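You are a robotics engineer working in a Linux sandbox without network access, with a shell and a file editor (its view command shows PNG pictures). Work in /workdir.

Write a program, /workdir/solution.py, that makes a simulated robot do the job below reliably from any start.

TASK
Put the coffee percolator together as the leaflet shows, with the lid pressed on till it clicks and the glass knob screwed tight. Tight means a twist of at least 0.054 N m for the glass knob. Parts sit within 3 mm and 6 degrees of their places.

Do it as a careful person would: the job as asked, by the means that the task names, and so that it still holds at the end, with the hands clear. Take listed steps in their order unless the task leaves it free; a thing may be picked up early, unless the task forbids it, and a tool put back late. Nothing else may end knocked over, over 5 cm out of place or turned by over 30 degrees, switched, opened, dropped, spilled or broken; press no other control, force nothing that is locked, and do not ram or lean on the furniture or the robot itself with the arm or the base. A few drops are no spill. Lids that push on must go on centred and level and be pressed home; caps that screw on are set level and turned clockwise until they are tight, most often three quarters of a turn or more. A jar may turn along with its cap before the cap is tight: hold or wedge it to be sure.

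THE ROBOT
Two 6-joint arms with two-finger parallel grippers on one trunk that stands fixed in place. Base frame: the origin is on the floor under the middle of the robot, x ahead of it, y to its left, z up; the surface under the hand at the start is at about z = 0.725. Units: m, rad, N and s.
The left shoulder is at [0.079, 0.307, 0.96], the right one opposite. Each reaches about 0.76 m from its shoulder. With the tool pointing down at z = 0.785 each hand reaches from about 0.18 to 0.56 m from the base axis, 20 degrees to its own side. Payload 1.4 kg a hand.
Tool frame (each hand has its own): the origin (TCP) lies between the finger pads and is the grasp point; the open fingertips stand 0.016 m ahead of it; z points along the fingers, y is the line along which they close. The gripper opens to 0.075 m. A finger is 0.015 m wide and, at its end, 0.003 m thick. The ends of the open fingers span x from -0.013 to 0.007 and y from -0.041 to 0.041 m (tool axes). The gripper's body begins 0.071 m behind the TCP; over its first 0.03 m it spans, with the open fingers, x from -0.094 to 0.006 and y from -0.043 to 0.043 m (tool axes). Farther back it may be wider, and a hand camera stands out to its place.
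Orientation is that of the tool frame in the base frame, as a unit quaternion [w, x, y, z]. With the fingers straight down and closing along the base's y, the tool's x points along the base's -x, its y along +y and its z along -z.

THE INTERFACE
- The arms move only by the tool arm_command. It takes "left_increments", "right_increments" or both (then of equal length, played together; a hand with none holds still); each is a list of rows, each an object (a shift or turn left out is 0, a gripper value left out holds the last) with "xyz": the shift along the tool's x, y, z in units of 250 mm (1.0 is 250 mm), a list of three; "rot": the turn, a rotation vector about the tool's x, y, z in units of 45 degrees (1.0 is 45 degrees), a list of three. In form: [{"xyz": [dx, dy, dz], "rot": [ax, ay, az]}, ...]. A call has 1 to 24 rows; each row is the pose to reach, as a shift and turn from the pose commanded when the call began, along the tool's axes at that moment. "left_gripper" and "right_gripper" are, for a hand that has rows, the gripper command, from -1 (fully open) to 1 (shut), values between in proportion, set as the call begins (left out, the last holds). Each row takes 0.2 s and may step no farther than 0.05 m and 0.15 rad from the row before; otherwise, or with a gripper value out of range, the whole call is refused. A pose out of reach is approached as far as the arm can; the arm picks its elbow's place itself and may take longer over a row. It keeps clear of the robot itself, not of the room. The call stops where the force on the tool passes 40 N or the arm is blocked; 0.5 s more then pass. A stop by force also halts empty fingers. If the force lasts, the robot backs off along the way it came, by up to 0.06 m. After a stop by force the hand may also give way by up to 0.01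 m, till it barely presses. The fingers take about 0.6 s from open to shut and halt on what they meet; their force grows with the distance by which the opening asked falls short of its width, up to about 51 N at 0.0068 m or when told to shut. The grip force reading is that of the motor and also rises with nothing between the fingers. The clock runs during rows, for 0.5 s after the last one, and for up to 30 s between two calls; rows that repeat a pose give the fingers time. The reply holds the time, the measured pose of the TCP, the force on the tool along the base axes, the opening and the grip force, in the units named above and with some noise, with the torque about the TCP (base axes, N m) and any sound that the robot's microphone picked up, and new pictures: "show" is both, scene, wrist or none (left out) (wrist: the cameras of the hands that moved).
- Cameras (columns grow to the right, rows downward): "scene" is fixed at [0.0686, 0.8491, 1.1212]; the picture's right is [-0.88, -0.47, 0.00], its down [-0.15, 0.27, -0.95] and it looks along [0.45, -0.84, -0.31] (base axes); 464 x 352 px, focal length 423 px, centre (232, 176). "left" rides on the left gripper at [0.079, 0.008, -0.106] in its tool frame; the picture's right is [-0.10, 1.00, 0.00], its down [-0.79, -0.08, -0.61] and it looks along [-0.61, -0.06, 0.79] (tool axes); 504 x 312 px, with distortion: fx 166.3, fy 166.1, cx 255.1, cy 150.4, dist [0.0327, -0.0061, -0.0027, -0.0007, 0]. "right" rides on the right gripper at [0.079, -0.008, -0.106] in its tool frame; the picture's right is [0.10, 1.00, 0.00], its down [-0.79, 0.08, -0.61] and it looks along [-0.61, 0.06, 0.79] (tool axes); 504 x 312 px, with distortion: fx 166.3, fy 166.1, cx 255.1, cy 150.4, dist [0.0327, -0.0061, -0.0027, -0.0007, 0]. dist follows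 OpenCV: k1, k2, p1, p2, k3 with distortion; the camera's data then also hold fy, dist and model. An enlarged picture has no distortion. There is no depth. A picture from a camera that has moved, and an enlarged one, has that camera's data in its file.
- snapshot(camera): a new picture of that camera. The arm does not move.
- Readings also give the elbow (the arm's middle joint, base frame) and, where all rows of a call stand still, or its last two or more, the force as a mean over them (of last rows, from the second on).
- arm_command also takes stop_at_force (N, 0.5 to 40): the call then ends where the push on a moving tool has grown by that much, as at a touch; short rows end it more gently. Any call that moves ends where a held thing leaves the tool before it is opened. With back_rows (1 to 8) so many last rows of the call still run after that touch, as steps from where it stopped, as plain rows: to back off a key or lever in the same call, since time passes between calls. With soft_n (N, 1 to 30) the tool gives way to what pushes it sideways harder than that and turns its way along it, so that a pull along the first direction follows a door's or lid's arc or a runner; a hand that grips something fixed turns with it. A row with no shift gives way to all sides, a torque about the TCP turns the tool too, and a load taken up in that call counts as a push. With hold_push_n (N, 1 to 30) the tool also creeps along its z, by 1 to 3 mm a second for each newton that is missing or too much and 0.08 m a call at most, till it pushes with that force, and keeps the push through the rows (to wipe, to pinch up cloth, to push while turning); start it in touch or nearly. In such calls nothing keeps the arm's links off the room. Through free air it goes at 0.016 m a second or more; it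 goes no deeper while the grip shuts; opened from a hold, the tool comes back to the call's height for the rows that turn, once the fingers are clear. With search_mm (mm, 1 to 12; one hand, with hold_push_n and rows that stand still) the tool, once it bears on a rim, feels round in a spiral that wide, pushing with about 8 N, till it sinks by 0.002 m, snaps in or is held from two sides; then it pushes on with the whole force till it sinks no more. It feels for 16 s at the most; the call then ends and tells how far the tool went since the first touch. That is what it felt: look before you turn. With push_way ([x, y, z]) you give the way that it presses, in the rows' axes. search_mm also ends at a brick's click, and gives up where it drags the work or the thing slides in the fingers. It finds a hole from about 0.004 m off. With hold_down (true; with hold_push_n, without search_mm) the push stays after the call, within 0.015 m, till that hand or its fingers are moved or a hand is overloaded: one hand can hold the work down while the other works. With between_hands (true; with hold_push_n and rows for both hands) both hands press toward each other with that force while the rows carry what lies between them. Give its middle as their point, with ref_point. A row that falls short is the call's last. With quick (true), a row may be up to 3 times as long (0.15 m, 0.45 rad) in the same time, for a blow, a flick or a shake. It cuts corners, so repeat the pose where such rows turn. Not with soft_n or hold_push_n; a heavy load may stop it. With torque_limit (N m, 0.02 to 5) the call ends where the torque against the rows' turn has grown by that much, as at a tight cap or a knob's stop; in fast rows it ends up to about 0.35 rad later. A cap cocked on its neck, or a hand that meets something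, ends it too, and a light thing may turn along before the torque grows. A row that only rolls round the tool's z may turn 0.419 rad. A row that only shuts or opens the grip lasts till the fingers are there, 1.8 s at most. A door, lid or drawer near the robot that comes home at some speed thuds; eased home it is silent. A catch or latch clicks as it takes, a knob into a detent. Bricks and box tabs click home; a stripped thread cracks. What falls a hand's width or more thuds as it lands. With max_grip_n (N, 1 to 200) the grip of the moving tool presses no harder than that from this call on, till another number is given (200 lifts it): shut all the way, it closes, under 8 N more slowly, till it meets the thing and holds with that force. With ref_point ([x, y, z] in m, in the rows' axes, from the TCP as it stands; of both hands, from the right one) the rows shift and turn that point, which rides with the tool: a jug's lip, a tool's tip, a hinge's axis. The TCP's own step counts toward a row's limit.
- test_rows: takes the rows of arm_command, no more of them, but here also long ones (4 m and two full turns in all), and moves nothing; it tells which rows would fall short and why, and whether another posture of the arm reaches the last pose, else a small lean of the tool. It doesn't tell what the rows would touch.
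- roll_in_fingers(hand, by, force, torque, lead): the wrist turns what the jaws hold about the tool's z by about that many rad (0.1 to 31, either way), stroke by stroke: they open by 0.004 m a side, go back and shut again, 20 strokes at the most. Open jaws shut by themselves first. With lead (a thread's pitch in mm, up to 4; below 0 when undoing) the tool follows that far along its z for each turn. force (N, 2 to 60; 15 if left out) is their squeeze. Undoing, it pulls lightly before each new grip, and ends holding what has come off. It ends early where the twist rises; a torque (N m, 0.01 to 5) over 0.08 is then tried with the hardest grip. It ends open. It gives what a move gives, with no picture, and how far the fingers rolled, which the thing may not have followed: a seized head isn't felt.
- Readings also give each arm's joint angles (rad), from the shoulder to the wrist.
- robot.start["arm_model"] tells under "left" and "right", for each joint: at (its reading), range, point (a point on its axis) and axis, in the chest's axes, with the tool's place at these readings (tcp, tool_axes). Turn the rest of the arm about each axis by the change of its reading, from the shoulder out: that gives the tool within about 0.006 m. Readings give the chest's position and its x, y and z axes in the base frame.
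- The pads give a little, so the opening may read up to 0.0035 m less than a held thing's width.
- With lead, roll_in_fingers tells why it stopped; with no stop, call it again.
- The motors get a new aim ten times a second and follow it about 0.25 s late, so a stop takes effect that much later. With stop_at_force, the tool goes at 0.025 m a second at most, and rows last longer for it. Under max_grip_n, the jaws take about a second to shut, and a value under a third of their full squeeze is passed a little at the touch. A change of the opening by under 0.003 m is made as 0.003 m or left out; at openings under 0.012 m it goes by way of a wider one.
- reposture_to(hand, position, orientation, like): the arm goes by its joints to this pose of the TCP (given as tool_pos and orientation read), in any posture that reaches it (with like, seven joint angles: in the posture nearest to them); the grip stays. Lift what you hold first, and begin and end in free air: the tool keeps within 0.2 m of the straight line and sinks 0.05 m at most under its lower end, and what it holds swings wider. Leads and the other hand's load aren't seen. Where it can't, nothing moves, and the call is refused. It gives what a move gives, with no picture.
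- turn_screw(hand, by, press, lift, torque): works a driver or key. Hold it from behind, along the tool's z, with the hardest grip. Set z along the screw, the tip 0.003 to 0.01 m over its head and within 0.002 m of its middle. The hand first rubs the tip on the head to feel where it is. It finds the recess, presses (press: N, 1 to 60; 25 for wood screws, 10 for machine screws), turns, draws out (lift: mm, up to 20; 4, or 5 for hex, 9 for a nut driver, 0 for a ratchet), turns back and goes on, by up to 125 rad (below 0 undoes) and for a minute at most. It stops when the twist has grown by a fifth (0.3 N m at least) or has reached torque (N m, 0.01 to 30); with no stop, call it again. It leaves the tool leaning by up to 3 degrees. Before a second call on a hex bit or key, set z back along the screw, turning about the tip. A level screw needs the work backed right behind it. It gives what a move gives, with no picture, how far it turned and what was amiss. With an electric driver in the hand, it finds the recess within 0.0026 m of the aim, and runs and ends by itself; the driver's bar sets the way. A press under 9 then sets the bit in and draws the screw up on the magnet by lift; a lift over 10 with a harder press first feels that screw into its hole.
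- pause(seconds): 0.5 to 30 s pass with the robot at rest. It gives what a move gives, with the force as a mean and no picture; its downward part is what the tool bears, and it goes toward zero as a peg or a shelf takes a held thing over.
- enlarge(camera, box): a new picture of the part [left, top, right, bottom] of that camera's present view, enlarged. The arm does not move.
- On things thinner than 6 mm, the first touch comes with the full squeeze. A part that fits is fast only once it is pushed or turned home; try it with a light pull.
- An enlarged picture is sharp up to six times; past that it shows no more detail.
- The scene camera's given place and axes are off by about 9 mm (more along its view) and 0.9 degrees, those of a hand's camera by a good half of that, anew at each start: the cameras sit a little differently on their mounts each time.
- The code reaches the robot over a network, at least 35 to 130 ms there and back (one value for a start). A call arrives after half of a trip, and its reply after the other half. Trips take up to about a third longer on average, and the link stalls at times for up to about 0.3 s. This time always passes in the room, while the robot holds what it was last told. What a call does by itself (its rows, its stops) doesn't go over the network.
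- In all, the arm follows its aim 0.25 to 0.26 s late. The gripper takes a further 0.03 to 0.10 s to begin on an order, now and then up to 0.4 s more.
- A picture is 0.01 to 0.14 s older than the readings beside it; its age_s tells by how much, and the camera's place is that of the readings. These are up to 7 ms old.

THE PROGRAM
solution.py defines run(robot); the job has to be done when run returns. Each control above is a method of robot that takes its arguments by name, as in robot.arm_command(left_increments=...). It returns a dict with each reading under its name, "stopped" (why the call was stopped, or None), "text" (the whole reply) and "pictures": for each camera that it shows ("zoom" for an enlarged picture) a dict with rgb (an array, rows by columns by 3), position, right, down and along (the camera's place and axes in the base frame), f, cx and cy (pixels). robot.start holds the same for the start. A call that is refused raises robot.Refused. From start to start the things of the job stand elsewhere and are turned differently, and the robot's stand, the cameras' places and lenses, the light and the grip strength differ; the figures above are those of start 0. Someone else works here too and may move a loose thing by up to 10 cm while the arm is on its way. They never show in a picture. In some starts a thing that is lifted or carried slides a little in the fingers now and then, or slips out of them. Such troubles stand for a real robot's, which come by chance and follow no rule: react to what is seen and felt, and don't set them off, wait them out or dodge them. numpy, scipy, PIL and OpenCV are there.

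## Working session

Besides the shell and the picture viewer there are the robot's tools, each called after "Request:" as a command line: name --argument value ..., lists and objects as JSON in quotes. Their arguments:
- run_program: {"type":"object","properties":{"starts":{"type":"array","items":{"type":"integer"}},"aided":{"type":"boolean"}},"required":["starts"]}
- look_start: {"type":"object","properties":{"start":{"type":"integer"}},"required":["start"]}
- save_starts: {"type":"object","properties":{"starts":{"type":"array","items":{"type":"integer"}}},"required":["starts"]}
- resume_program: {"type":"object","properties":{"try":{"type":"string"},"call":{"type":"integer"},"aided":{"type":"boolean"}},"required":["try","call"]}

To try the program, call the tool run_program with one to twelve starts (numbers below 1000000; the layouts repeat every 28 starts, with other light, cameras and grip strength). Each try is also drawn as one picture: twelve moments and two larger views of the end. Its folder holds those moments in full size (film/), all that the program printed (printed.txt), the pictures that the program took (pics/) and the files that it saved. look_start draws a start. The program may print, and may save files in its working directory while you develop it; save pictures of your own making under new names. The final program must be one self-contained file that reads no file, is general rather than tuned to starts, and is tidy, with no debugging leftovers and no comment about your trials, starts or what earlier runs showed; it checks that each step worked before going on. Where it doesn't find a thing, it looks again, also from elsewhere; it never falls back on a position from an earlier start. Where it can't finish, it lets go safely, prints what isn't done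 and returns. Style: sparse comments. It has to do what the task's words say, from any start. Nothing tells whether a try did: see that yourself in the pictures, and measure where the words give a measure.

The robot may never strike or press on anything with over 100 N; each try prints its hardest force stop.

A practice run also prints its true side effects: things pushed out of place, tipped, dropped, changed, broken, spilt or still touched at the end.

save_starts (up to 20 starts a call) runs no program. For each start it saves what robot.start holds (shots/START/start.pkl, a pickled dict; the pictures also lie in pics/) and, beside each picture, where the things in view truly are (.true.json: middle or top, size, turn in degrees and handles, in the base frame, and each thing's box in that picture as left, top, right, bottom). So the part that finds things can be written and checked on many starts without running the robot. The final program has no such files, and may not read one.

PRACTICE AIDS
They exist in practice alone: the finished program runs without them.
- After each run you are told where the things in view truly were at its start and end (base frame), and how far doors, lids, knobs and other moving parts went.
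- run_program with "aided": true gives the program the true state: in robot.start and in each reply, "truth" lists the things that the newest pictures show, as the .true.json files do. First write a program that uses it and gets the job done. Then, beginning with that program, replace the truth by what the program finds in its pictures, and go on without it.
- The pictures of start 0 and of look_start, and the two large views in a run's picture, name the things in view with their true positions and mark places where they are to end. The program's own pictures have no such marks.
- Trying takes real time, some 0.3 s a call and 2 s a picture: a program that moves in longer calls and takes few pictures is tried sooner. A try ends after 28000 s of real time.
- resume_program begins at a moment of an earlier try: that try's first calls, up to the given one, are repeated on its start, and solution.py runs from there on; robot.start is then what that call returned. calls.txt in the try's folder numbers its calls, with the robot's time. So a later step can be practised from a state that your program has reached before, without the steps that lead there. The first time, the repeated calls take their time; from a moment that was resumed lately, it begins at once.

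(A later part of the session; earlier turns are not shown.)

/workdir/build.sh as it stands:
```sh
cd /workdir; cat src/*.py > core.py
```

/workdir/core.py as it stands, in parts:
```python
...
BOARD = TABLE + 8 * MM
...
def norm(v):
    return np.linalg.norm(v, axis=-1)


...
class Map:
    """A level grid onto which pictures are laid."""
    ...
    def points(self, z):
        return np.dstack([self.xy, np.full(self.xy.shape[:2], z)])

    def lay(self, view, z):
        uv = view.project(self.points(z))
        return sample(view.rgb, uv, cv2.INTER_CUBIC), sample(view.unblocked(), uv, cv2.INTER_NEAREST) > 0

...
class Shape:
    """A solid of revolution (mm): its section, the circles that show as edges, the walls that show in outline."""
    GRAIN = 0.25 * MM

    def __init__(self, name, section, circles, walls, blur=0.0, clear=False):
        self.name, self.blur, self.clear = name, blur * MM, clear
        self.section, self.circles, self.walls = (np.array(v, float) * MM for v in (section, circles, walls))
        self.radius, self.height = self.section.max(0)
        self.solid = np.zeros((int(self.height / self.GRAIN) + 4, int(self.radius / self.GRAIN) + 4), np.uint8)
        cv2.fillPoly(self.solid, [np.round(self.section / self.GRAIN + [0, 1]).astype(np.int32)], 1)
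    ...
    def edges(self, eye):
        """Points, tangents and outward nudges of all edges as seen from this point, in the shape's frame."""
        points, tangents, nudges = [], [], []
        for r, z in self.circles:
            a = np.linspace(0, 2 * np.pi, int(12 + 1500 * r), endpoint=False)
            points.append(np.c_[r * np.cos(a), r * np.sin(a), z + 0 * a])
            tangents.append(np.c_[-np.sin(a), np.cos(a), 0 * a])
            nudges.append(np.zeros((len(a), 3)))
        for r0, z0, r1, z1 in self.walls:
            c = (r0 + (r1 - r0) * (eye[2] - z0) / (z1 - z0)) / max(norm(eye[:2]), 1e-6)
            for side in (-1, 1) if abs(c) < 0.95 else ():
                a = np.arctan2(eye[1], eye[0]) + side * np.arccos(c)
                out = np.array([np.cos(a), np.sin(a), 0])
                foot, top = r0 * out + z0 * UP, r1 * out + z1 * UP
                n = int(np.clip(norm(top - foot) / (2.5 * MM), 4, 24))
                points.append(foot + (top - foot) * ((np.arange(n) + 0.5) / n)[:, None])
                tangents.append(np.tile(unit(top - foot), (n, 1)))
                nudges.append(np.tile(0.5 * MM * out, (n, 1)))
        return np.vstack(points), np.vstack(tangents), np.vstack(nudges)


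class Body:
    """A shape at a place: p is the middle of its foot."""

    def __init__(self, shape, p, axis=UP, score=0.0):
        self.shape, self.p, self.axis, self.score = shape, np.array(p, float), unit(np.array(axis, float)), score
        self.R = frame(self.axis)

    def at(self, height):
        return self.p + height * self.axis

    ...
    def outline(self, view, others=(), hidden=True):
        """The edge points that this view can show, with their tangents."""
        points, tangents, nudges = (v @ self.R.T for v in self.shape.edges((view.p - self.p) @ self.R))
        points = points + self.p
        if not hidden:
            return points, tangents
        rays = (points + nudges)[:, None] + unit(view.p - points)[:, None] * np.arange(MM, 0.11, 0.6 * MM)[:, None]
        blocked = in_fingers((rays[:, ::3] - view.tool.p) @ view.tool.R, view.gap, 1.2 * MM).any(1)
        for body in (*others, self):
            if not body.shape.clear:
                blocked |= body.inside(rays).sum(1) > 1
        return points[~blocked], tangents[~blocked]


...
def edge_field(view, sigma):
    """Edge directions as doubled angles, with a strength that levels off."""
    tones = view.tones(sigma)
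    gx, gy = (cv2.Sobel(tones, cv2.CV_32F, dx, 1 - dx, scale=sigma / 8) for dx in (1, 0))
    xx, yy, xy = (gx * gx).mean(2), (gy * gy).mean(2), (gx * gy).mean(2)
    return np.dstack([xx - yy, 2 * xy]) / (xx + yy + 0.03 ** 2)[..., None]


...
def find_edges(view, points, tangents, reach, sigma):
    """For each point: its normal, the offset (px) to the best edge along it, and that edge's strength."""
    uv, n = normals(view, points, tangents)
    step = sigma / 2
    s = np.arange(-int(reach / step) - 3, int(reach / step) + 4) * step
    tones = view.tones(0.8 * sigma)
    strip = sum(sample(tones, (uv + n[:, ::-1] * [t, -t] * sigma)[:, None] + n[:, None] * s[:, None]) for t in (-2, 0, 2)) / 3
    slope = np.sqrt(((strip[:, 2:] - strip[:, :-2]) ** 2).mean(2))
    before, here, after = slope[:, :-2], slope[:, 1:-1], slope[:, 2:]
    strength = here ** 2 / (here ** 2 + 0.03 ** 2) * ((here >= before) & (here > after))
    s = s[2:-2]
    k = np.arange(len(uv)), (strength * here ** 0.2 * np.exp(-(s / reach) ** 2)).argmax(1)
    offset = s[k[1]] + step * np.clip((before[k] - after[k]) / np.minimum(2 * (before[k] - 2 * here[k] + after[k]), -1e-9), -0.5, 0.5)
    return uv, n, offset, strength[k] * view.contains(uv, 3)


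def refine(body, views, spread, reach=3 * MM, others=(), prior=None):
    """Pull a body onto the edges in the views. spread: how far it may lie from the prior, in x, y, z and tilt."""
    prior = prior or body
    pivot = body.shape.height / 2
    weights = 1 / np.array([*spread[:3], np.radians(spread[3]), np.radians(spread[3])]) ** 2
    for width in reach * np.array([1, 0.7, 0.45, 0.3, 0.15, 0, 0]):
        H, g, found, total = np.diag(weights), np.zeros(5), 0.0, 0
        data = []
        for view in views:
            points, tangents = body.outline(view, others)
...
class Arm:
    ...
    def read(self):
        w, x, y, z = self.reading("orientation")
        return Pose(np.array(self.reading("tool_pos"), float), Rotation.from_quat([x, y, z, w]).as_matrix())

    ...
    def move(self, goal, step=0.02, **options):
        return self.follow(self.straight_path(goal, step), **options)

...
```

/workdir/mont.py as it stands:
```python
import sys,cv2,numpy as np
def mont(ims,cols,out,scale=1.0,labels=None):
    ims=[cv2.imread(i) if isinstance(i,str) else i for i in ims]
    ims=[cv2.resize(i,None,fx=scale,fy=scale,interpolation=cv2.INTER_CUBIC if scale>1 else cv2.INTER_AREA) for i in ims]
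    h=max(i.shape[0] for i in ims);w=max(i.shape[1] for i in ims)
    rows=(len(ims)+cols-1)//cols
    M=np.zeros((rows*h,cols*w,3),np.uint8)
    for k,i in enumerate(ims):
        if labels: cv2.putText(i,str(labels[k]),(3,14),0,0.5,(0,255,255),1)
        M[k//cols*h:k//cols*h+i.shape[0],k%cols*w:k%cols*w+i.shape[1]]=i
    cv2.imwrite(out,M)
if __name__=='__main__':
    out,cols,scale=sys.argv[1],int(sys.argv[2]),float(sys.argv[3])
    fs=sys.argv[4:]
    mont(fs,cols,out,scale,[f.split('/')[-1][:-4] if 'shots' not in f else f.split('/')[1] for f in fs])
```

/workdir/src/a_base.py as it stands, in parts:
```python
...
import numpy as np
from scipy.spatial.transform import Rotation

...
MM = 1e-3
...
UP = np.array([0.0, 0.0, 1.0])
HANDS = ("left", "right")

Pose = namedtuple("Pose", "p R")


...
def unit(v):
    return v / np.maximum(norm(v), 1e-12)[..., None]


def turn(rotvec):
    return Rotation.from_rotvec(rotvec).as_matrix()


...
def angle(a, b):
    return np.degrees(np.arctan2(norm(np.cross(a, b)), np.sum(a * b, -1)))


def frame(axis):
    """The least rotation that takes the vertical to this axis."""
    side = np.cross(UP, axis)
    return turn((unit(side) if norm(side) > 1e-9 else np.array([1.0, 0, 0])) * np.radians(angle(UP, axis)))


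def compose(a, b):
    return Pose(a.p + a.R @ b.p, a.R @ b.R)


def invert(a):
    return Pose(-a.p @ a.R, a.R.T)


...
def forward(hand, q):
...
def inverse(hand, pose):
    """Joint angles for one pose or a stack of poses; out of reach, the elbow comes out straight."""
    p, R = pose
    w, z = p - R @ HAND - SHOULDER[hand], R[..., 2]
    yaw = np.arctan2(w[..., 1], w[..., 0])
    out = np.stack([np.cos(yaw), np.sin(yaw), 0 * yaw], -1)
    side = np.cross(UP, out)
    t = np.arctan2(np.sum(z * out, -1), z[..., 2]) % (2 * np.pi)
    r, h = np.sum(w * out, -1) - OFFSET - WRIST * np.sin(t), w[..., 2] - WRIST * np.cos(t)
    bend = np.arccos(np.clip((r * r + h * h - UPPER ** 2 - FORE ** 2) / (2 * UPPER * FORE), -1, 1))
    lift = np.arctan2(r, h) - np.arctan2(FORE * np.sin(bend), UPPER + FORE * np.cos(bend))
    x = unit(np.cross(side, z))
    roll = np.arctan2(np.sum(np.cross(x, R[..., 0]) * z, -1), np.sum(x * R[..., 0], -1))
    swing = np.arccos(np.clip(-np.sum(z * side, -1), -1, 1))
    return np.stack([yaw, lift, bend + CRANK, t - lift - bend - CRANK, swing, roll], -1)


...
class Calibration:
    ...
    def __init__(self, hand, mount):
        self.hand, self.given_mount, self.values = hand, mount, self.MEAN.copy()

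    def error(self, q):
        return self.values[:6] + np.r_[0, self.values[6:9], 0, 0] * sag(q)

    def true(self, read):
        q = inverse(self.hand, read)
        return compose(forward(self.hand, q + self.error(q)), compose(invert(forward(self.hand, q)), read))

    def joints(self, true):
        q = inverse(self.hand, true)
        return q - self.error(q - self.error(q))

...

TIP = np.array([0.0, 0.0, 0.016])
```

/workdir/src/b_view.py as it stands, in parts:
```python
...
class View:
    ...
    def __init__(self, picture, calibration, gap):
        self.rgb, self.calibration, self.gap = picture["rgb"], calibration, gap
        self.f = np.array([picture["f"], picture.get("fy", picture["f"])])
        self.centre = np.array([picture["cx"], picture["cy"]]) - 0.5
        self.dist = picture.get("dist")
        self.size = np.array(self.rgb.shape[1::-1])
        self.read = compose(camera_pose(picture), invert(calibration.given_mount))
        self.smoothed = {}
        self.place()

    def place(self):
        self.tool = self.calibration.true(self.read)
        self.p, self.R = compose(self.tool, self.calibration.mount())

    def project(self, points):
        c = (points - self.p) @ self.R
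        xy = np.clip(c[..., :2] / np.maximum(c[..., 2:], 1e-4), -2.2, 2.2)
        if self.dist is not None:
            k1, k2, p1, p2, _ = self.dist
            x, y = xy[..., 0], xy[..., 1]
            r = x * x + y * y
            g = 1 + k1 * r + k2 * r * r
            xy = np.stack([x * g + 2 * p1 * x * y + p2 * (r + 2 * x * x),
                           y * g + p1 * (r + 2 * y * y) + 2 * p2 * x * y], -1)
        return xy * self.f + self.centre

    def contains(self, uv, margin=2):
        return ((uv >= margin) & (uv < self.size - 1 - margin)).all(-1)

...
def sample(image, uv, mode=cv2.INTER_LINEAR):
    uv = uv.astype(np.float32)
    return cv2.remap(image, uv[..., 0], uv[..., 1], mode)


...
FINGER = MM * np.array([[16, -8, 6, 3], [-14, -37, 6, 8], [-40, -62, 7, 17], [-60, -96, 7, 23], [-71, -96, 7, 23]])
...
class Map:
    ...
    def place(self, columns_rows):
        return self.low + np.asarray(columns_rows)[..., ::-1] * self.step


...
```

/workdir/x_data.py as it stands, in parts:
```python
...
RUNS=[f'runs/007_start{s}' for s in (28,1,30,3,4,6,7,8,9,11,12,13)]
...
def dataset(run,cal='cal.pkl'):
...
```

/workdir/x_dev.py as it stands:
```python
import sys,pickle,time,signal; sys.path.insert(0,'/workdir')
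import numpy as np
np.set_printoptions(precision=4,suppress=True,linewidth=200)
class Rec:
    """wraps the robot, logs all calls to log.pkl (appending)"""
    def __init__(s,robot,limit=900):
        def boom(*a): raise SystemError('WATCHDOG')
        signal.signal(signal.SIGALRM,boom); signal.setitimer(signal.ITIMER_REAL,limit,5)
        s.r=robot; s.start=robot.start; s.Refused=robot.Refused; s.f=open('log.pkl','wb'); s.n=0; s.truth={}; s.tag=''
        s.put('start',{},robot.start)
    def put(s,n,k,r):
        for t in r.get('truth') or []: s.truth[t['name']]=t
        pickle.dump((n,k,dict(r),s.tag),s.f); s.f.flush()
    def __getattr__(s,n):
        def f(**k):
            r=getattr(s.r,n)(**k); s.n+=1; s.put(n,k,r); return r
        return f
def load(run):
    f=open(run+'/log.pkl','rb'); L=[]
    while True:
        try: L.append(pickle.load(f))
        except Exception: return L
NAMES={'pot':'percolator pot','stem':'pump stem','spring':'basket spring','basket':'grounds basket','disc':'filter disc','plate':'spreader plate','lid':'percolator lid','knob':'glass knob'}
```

```bash
cd /workdir; export OMP_NUM_THREADS=1
cat > x_t6.py <<'E'
from x_data import *
ims=[]
for r in RUNS[:12]:
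    rig,V=dataset(r); V=[v for v in V if v.tag=='survey']
    g=Map((.12,-.55),(.92,.72),.002); L=[]
    for v in V:
        rgb,seen=g.lay(v,BOARD); seen&=norm(g.points(BOARD)-v.p)<.55
        t=np.log(rgb.astype(np.float32)+20); t[~seen]=np.nan; L.append(t)
    import warnings; warnings.simplefilter('ignore')
    m=np.nan_to_num(np.nanmedian(L,0),nan=3); im=np.clip(np.exp(m)-20,0,255).astype(np.uint8)[::-1,::-1,::-1]
    ims.append((255*(im/255.)**.7).astype(np.uint8))
mont(ims,3,'v/a.png',1,[r[9:] for r in RUNS])
E
time timeout 300 python3 x_t6.py
```

```text
real	0m15.137s
user	0m13.370s
sys	0m1.644s
```

View /workdir/v/a.png

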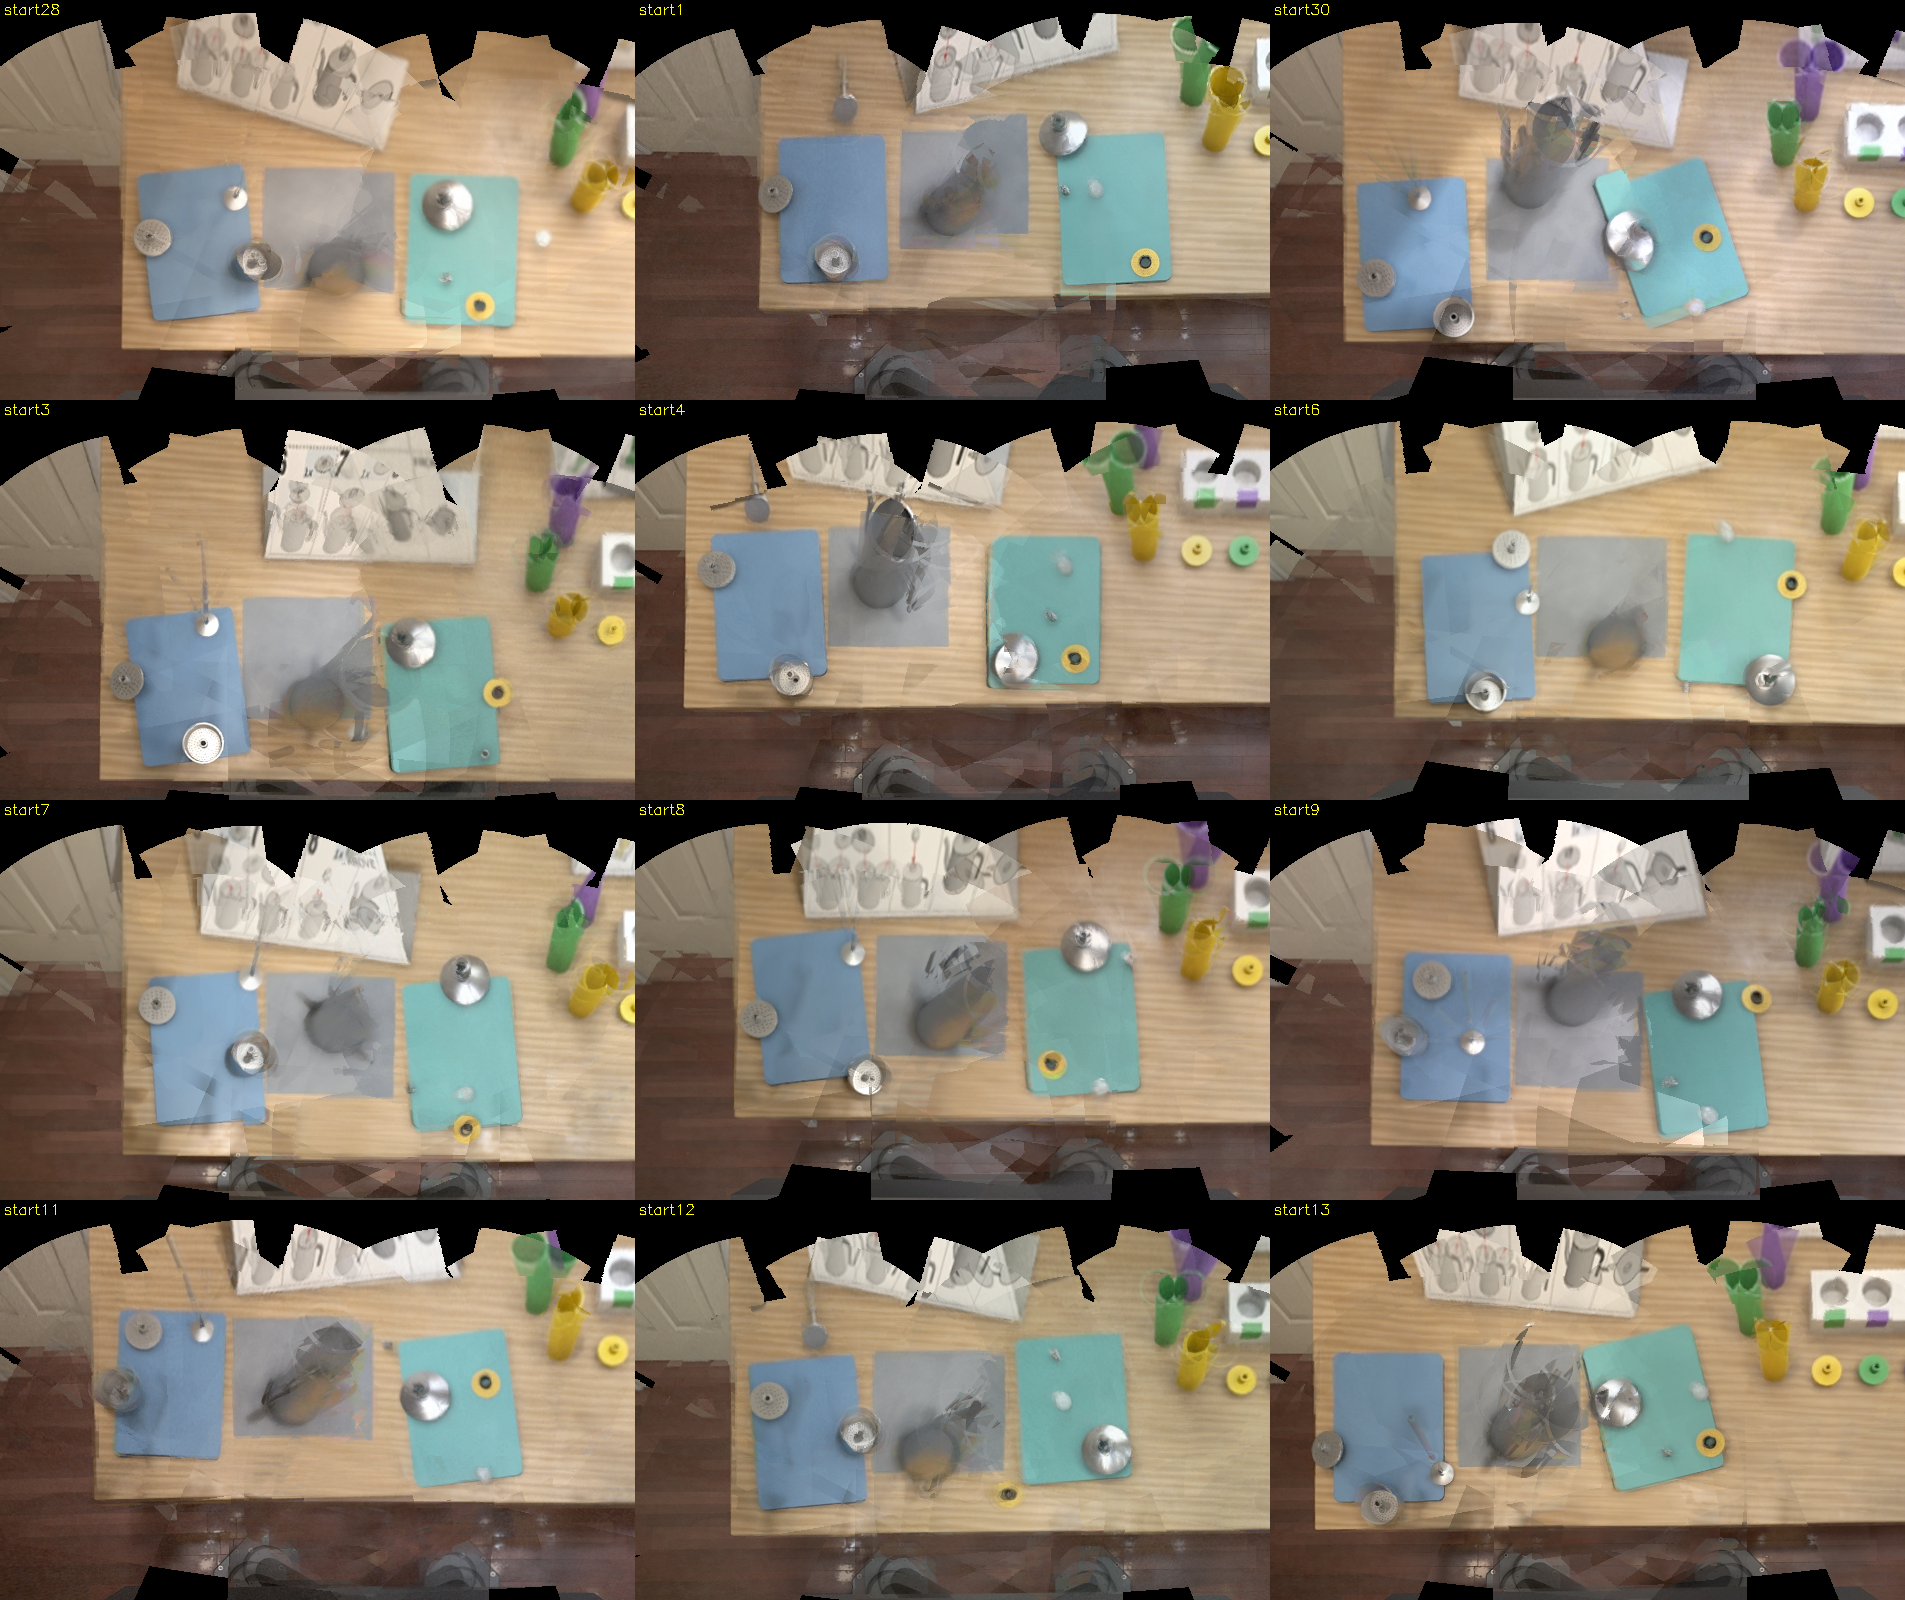

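```bash
cd /workdir; export OMP_NUM_THREADS=1; python3 - <<'E'
import re
s=open('src/a_base.py').read()
s=s.replace('''Pose = namedtuple("Pose", "p R")
''','''TIP = np.array([0.0, 0.0, 0.016])

Pose = namedtuple("Pose", "p R")
STILL = Pose(np.zeros(3), np.eye(3))
''').replace('HANDS = ("left", "right")\n\nTIP','HANDS = ("left", "right")\nTIP')
s=s.replace('''

TIP = np.array([0.0, 0.0, 0.016])
''','''
''',1) if s.count('TIP = np')>1 and False else s
i=s.rindex('\n\nTIP = np'); s=s[:i]
s=s.replace('''def frame(axis):
    """The least rotation that takes the vertical to this axis."""
    side = np.cross(UP, axis)
    return turn((unit(side) if norm(side) > 1e-9 else np.array([1.0, 0, 0])) * np.radians(angle(UP, axis)))
''','''def swing(a, b):
    """The least rotation that takes direction a to direction b."""
    side = np.cross(a, b)
    return turn((unit(side) if norm(side) > 1e-9 else np.array([1.0, 0, 0])) * np.radians(angle(a, b)))


def level(way):
    return np.stack([np.cos(way), np.sin(way), 0 * way], -1)
''')
s=s.replace("swing = np.arccos","across = np.arccos").replace("CRANK, swing, roll]","CRANK, across, roll]")
s=s.replace('''        self.hand, self.given_mount, self.values = hand, mount, self.MEAN.copy()
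''','''        self.hand, self.given_mount, self.values = hand, mount, self.MEAN.copy()
        self.local = STILL  # what is left over near the present place of work
''')
s=s.replace('''        return compose(forward(self.hand, q + self.error(q)), compose(invert(forward(self.hand, q)), read))
''','''        rest = compose(invert(forward(self.hand, q)), read)
        return compose(self.local, compose(forward(self.hand, q + self.error(q)), rest))
''').replace("q = inverse(self.hand, true)","q = inverse(self.hand, compose(invert(self.local), true))")
open('src/a_base.py','w').write(s)
s=open('src/b_view.py').read()
s=s.replace('''        self.smoothed = {}
        self.place()
''','''        self.smoothed = {}
        self.other_hand = None
        self.place()
''',1)
s=s.replace('''    def project(self, points):''','''    def move(self, motion):
        self.tool = compose(motion, self.tool)
        self.p, self.R = compose(motion, Pose(self.p, self.R))

    def project(self, points):''')
open('src/b_view.py','w').write(s)
E
tail -30 src/a_base.py; cat > src/c1_fit.py <<'E'


# ---------------------------------------------------------------- fitting round parts to edges

class Shape:
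    """A solid of revolution (mm): its section, the circles that show as edges, the walls that show in outline."""
    GRAIN = 0.25 * MM
    PAD = 160

    def __init__(self, name, section, circles=(), walls=(), grips=(), blur=0.0, clear=False):
        self.name, self.blur, self.clear = name, blur * MM, clear
        self.section, self.circles, self.walls, self.grips = (np.array(v, float) * MM for v in (section, circles, walls, grips))
        self.radius, self.height = self.section.max(0)
        air = np.ones((int(self.height / self.GRAIN) + 2 * self.PAD, int(self.radius / self.GRAIN) + self.PAD), np.uint8)
        cv2.fillPoly(air, [np.round(self.section / self.GRAIN + [0, self.PAD]).astype(np.int32)], 0)
        self.field = cv2.distanceTransform(air, cv2.DIST_L2, 5) * self.GRAIN

    def distance(self, local):
        """How far these points are from the solid: 0 inside, and too little beyond 40 mm."""
        r, z = np.hypot(local[..., 0], local[..., 1]) / self.GRAIN + 0.5, local[..., 2] / self.GRAIN + self.PAD + 0.5
        row, column = np.clip(z, 0, len(self.field) - 1), np.minimum(r, self.field.shape[1] - 1)
        return self.field[row.astype(int), column.astype(int)] + 0.7 * self.GRAIN * np.hypot(z - row, r - column)

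    def edges(self, eye):
        """Points, tangents and outward nudges of all edges as seen from this point, in the shape's frame."""
        points, tangents, nudges = [], [], []
        for r, z in self.circles:
            a = np.linspace(0, 2 * np.pi, int(12 + 1500 * r), endpoint=False)
            points.append(r * level(a) + z * UP)
            tangents.append(level(a + np.pi / 2))
            nudges.append(np.zeros((len(a), 3)))
        for r0, z0, r1, z1 in self.walls:
            c = (r0 + (r1 - r0) * (eye[2] - z0) / (z1 - z0)) / max(norm(eye[:2]), 1e-6)
            for side in (-1, 1) if abs(c) < 0.95 else ():
                out = level(np.arctan2(eye[1], eye[0]) + side * np.arccos(c))
                foot, top = r0 * out + z0 * UP, r1 * out + z1 * UP
                n = int(np.clip(norm(top - foot) / (2.5 * MM), 4, 24))
                points.append(foot + (top - foot) * ((np.arange(n) + 0.5) / n)[:, None])
                tangents.append(np.tile(unit(top - foot), (n, 1)))
                nudges.append(np.tile(0.5 * MM * out, (n, 1)))
        return np.vstack(points), np.vstack(tangents), np.vstack(nudges)


class Body:
    """A shape at a place: p is the middle of its foot."""

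    def __init__(self, shape, p, axis=UP, score=0.0):
        self.shape, self.p, self.axis, self.score = shape, np.array(p, float), unit(np.array(axis, float)), score
        self.R = swing(UP, self.axis)

    def at(self, height):
        return self.p + height * self.axis

    @property
    def middle(self):
        return self.at(self.shape.height / 2)

    @property
    def top(self):
        return self.at(self.shape.height)

    @property
    def tilt(self):
        return angle(self.axis, UP)

    @property
    def lowest(self):
        r, z = self.shape.section.T
        return self.p[2] + (z * self.axis[2] - r * norm(self.axis[:2])).min()

    def moved(self, motion):
        return Body(self.shape, motion.p + motion.R @ self.p, motion.R @ self.axis, self.score)

    def shifted(self, by):
        return Body(self.shape, self.p + by, self.axis, self.score)

    def set_on(self, z):
        return self.shifted((z - self.lowest) * UP)

    def distance(self, points):
        return self.shape.distance((points - self.p) @ self.R)

    def hull(self):
        ring = level(np.linspace(0, 2 * np.pi, 16, endpoint=False))
        return self.p + np.vstack([r * ring + z * UP for r, z in self.shape.section]) @ self.R.T

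    def outline(self, view, others=()):
        """The edge points that this view can show, with their tangents."""
        points, tangents, nudges = (v @ self.R.T for v in self.shape.edges((view.p - self.p) @ self.R))
        points = points + self.p
        rays = (points + nudges)[:, None] + unit(view.p - points)[:, None] * np.arange(MM, 0.11, 0.6 * MM)[:, None]
        blocked = np.zeros(len(points), bool)
        for tool, gap in filter(None, [(view.tool, view.gap), view.other_hand]):
            blocked |= in_fingers((rays[:, ::3] - tool.p) @ tool.R, gap, 1.2 * MM).any(1)
        for body in (*others, self):
            if not body.shape.clear:
                blocked |= (body.distance(rays) == 0).sum(1) > 1
        return points[~blocked], tangents[~blocked]


def in_fingers(local, gap, room):
    x, y, z = local[..., 0], np.abs(local[..., 1]) - gap / 2, local[..., 2]
    far, near, thick = (np.interp(-z, -FINGER[:, 0], FINGER[:, k]) for k in (1, 2, 3))
    return (z < FINGER[0, 0] + room) & (x > far - room) & (x < near + room) & (y > -room) & (y < thick + room)


def normals(view, points, tangents):
    uv = view.project(points)
    along = unit(view.project(points + 1e-4 * tangents) - uv)
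    return uv, along[:, ::-1] * [1, -1]


def edge_field(view, sigma):
    """Edge directions as doubled angles, with a strength that levels off."""
    tones = view.tones(sigma)
    gx, gy = (cv2.Sobel(tones, cv2.CV_32F, dx, 1 - dx, scale=sigma / 8) for dx in (1, 0))
    xx, yy, xy = (gx * gx).mean(2), (gy * gy).mean(2), (gx * gy).mean(2)
    return np.dstack([xx - yy, 2 * xy]) / (xx + yy + 0.03 ** 2)[..., None]


def sweep(view, field, points, tangents, shifts):
    """How well the outline lies on edges after each shift."""
    keep = slice(None, None, len(points) // 130 + 1)
    points, tangents = points[keep], tangents[keep]
    n = normals(view, points, tangents)[1]
    doubled = np.c_[n[:, 0] ** 2 - n[:, 1] ** 2, 2 * n[:, 0] * n[:, 1]]
    uv = view.project(points + shifts[:, None])
    return (sample(field, uv) * doubled).sum(2).mean(1)


def find_edges(view, points, tangents, reach, sigma):
    """For each point: its normal, the offset (px) to the best edge along it, and that edge's strength."""
    uv, n = normals(view, points, tangents)
    step = sigma / 2
    s = np.arange(-int(reach / step) - 3, int(reach / step) + 4) * step
    tones = view.tones(0.8 * sigma)
    strip = sum(sample(tones, (uv + n[:, ::-1] * [t, -t] * sigma)[:, None] + n[:, None] * s[:, None]) for t in (-2, 0, 2)) / 3
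    slope = np.sqrt(((strip[:, 2:] - strip[:, :-2]) ** 2).mean(2))
    before, here, after = slope[:, :-2], slope[:, 1:-1], slope[:, 2:]
    strength = here ** 2 / (here ** 2 + 0.03 ** 2) * ((here >= before) & (here > after))
    s = s[2:-2]
    k = np.arange(len(uv)), (strength * here ** 0.2 * np.exp(-(s / reach) ** 2)).argmax(1)
    bend = np.minimum(2 * (before[k] - 2 * here[k] + after[k]), -1e-9)
    offset = s[k[1]] + step * np.clip((before[k] - after[k]) / bend, -0.5, 0.5)
    return uv, n, offset, strength[k] * view.contains(uv, 3)


# How far a guess may be off: in a plane and out of it, each as a shift (m) and a tilt (degrees).
Doubt = namedtuple("Doubt", "shift tilt off_shift off_tilt normal", defaults=(90, UP))


def refine(body, views, doubt, reach=2 * MM, others=(), prior=None):
    """Pull a body onto the edges in the views."""
    prior = prior or body
    pivot = body.shape.height / 2
    for width in reach * np.array([1, 0.7, 0.45, 0.3, 0.15, 0, 0]):
        data, found, total = [], 0.0, 0
        for view in views:
            points, tangents = body.outline(view, others)
            pixel = view.pixel(body.middle)
            if len(points) < 8 or pixel <= 0:
                continue
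            fine = max(1.0, body.shape.blur / pixel)
            span = max(width / pixel, 2.2 * fine)
            uv, n, offset, strength = find_edges(view, points, tangents, span, max(1.0, span / 5))
            motions = [*np.eye(3), *(np.cross(e, points - body.at(pivot)) for e in body.R.T[:2])]
            J = np.stack([((view.project(points + 1e-5 * m) - uv) * n).sum(1) / 1e-5 for m in motions], 1)
            data.append((J, offset, strength, span))
            found += (strength * np.exp(-(offset / (1.5 * fine)) ** 2)).sum()
            total += max(view.contains(uv, 3).sum(), 0.6 * len(uv))
        if not data:
            return Body(body.shape, body.p, body.axis)
        across, hinge = np.outer(doubt.normal, doubt.normal), np.cross(doubt.normal, prior.axis) @ body.R[:, :2]
        stiffness = block_diag((np.eye(3) - across) / doubt.shift ** 2 + across / doubt.off_shift ** 2,
                               np.eye(2) / np.radians(doubt.tilt) ** 2 + np.outer(hinge, hinge) / np.radians(doubt.off_tilt) ** 2)
        off = np.r_[body.at(pivot) - prior.at(pivot), np.cross(prior.axis, body.axis) @ body.R[:, :2]]
        x = np.zeros(5)
        for _ in range(4):
            H, g = stiffness, -stiffness @ off
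            for J, offset, strength, span in data:
                w = 0.3 * strength / ((0.3 * span) ** 2 + (offset - J @ x) ** 2)
                H, g = H + J.T @ (J * w[:, None]), g + J.T @ (w * offset)
            x = np.linalg.solve(H, g)
        axis = turn(body.R[:, :2] @ x[3:]) @ body.axis
        body = Body(body.shape, body.at(pivot) + x[:3] - pivot * axis, axis, found / total)
    return body


def peaks(scores, places, apart, count):
    chosen = []
    for k in np.argsort(-scores)[:2000]:
        if not chosen or norm(places[chosen] - places[k]).min() > apart:
            chosen.append(k)
            if len(chosen) == count:
                break
    return chosen


def grid(reach, step):
    axes = [np.arange(-int(r / step), int(r / step) + 1) * step for r in reach]
    return np.stack(np.meshgrid(*axes, indexing="ij"), -1).reshape(-1, 3)


def locate(guesses, views, doubt, others=(), starts=3):
    """The best fit near any of these guesses."""
    reach = 1.5 * np.array([doubt.shift, doubt.shift, doubt.off_shift])
    step = max(reach[0] / 12, 0.8 * MM)
    shifts = grid(reach / [1, 1, 2], step) * [1, 1, 2] @ swing(UP, doubt.normal).T
    fields = [edge_field(v, np.clip(0.6 * step / v.pixel(guesses[0].middle), 1, 12)) for v in views]
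    options = []
    for guess in guesses:
        outlines = [guess.outline(v, others) for v in views]
        scores = sum((sweep(v, f, *o, shifts) for v, f, o in zip(views, fields, outlines) if len(o[0]) > 8), 0 * shifts[:, 0])
        options += [(scores[k], guess, shifts[k]) for k in peaks(scores, shifts, 2.5 * step, starts)]
    options.sort(key=lambda option: -option[0])
    fits = [refine(guess.shifted(shift), views, doubt, max(1.5 * step, guess.shape.radius / 12), others, guess)
            for _, guess, shift in options[:starts + len(guesses) // 4]]
    return max(fits, key=lambda body: body.score)
E
sed -i 's/^from scipy.spatial.transform import Rotation/from scipy.linalg import block_diag\nfrom scipy.spatial.transform import Rotation/' src/a_base.py; ./build.sh; python3 -c "import core"
```

```text
    wrist = 0.12 * np.sin(q[1] + q[2] + q[3])
    elbow = wrist + FORE * np.sin(q[1] + q[2] - CRANK)
    return np.array([0, elbow + UPPER * np.sin(q[1]), elbow, wrist, 0, 0])


class Calibration:
    """How one arm and its camera truly lie: joint offsets, sag, the camera's turn and shift on its mount."""
    MEAN = np.r_[np.zeros(6), 0.04, 0.025, 0.06, np.zeros(6)]
    SPREAD = np.r_[0.02, 0.015, 0.015, 0.04, 0.03, 0.03, [0.015] * 3, [0.006] * 3, [0.005] * 3]

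    def __init__(self, hand, mount):
        self.hand, self.given_mount, self.values = hand, mount, self.MEAN.copy()
        self.local = STILL  # what is left over near the present place of work

    def error(self, q):
        return self.values[:6] + np.r_[0, self.values[6:9], 0, 0] * sag(q)

    def true(self, read):
        q = inverse(self.hand, read)
        rest = compose(invert(forward(self.hand, q)), read)
        return compose(self.local, compose(forward(self.hand, q + self.error(q)), rest))

    def joints(self, true):
        q = inverse(self.hand, compose(invert(self.local), true))
        return q - self.error(q - self.error(q))

    def mount(self):
        """The camera in the tool frame; its turn is taken about the fingertips, which it sees."""
        R = turn(self.values[9:12])
        return compose(Pose(self.values[12:] + TIP - R @ TIP, R), self.given_mount)
```

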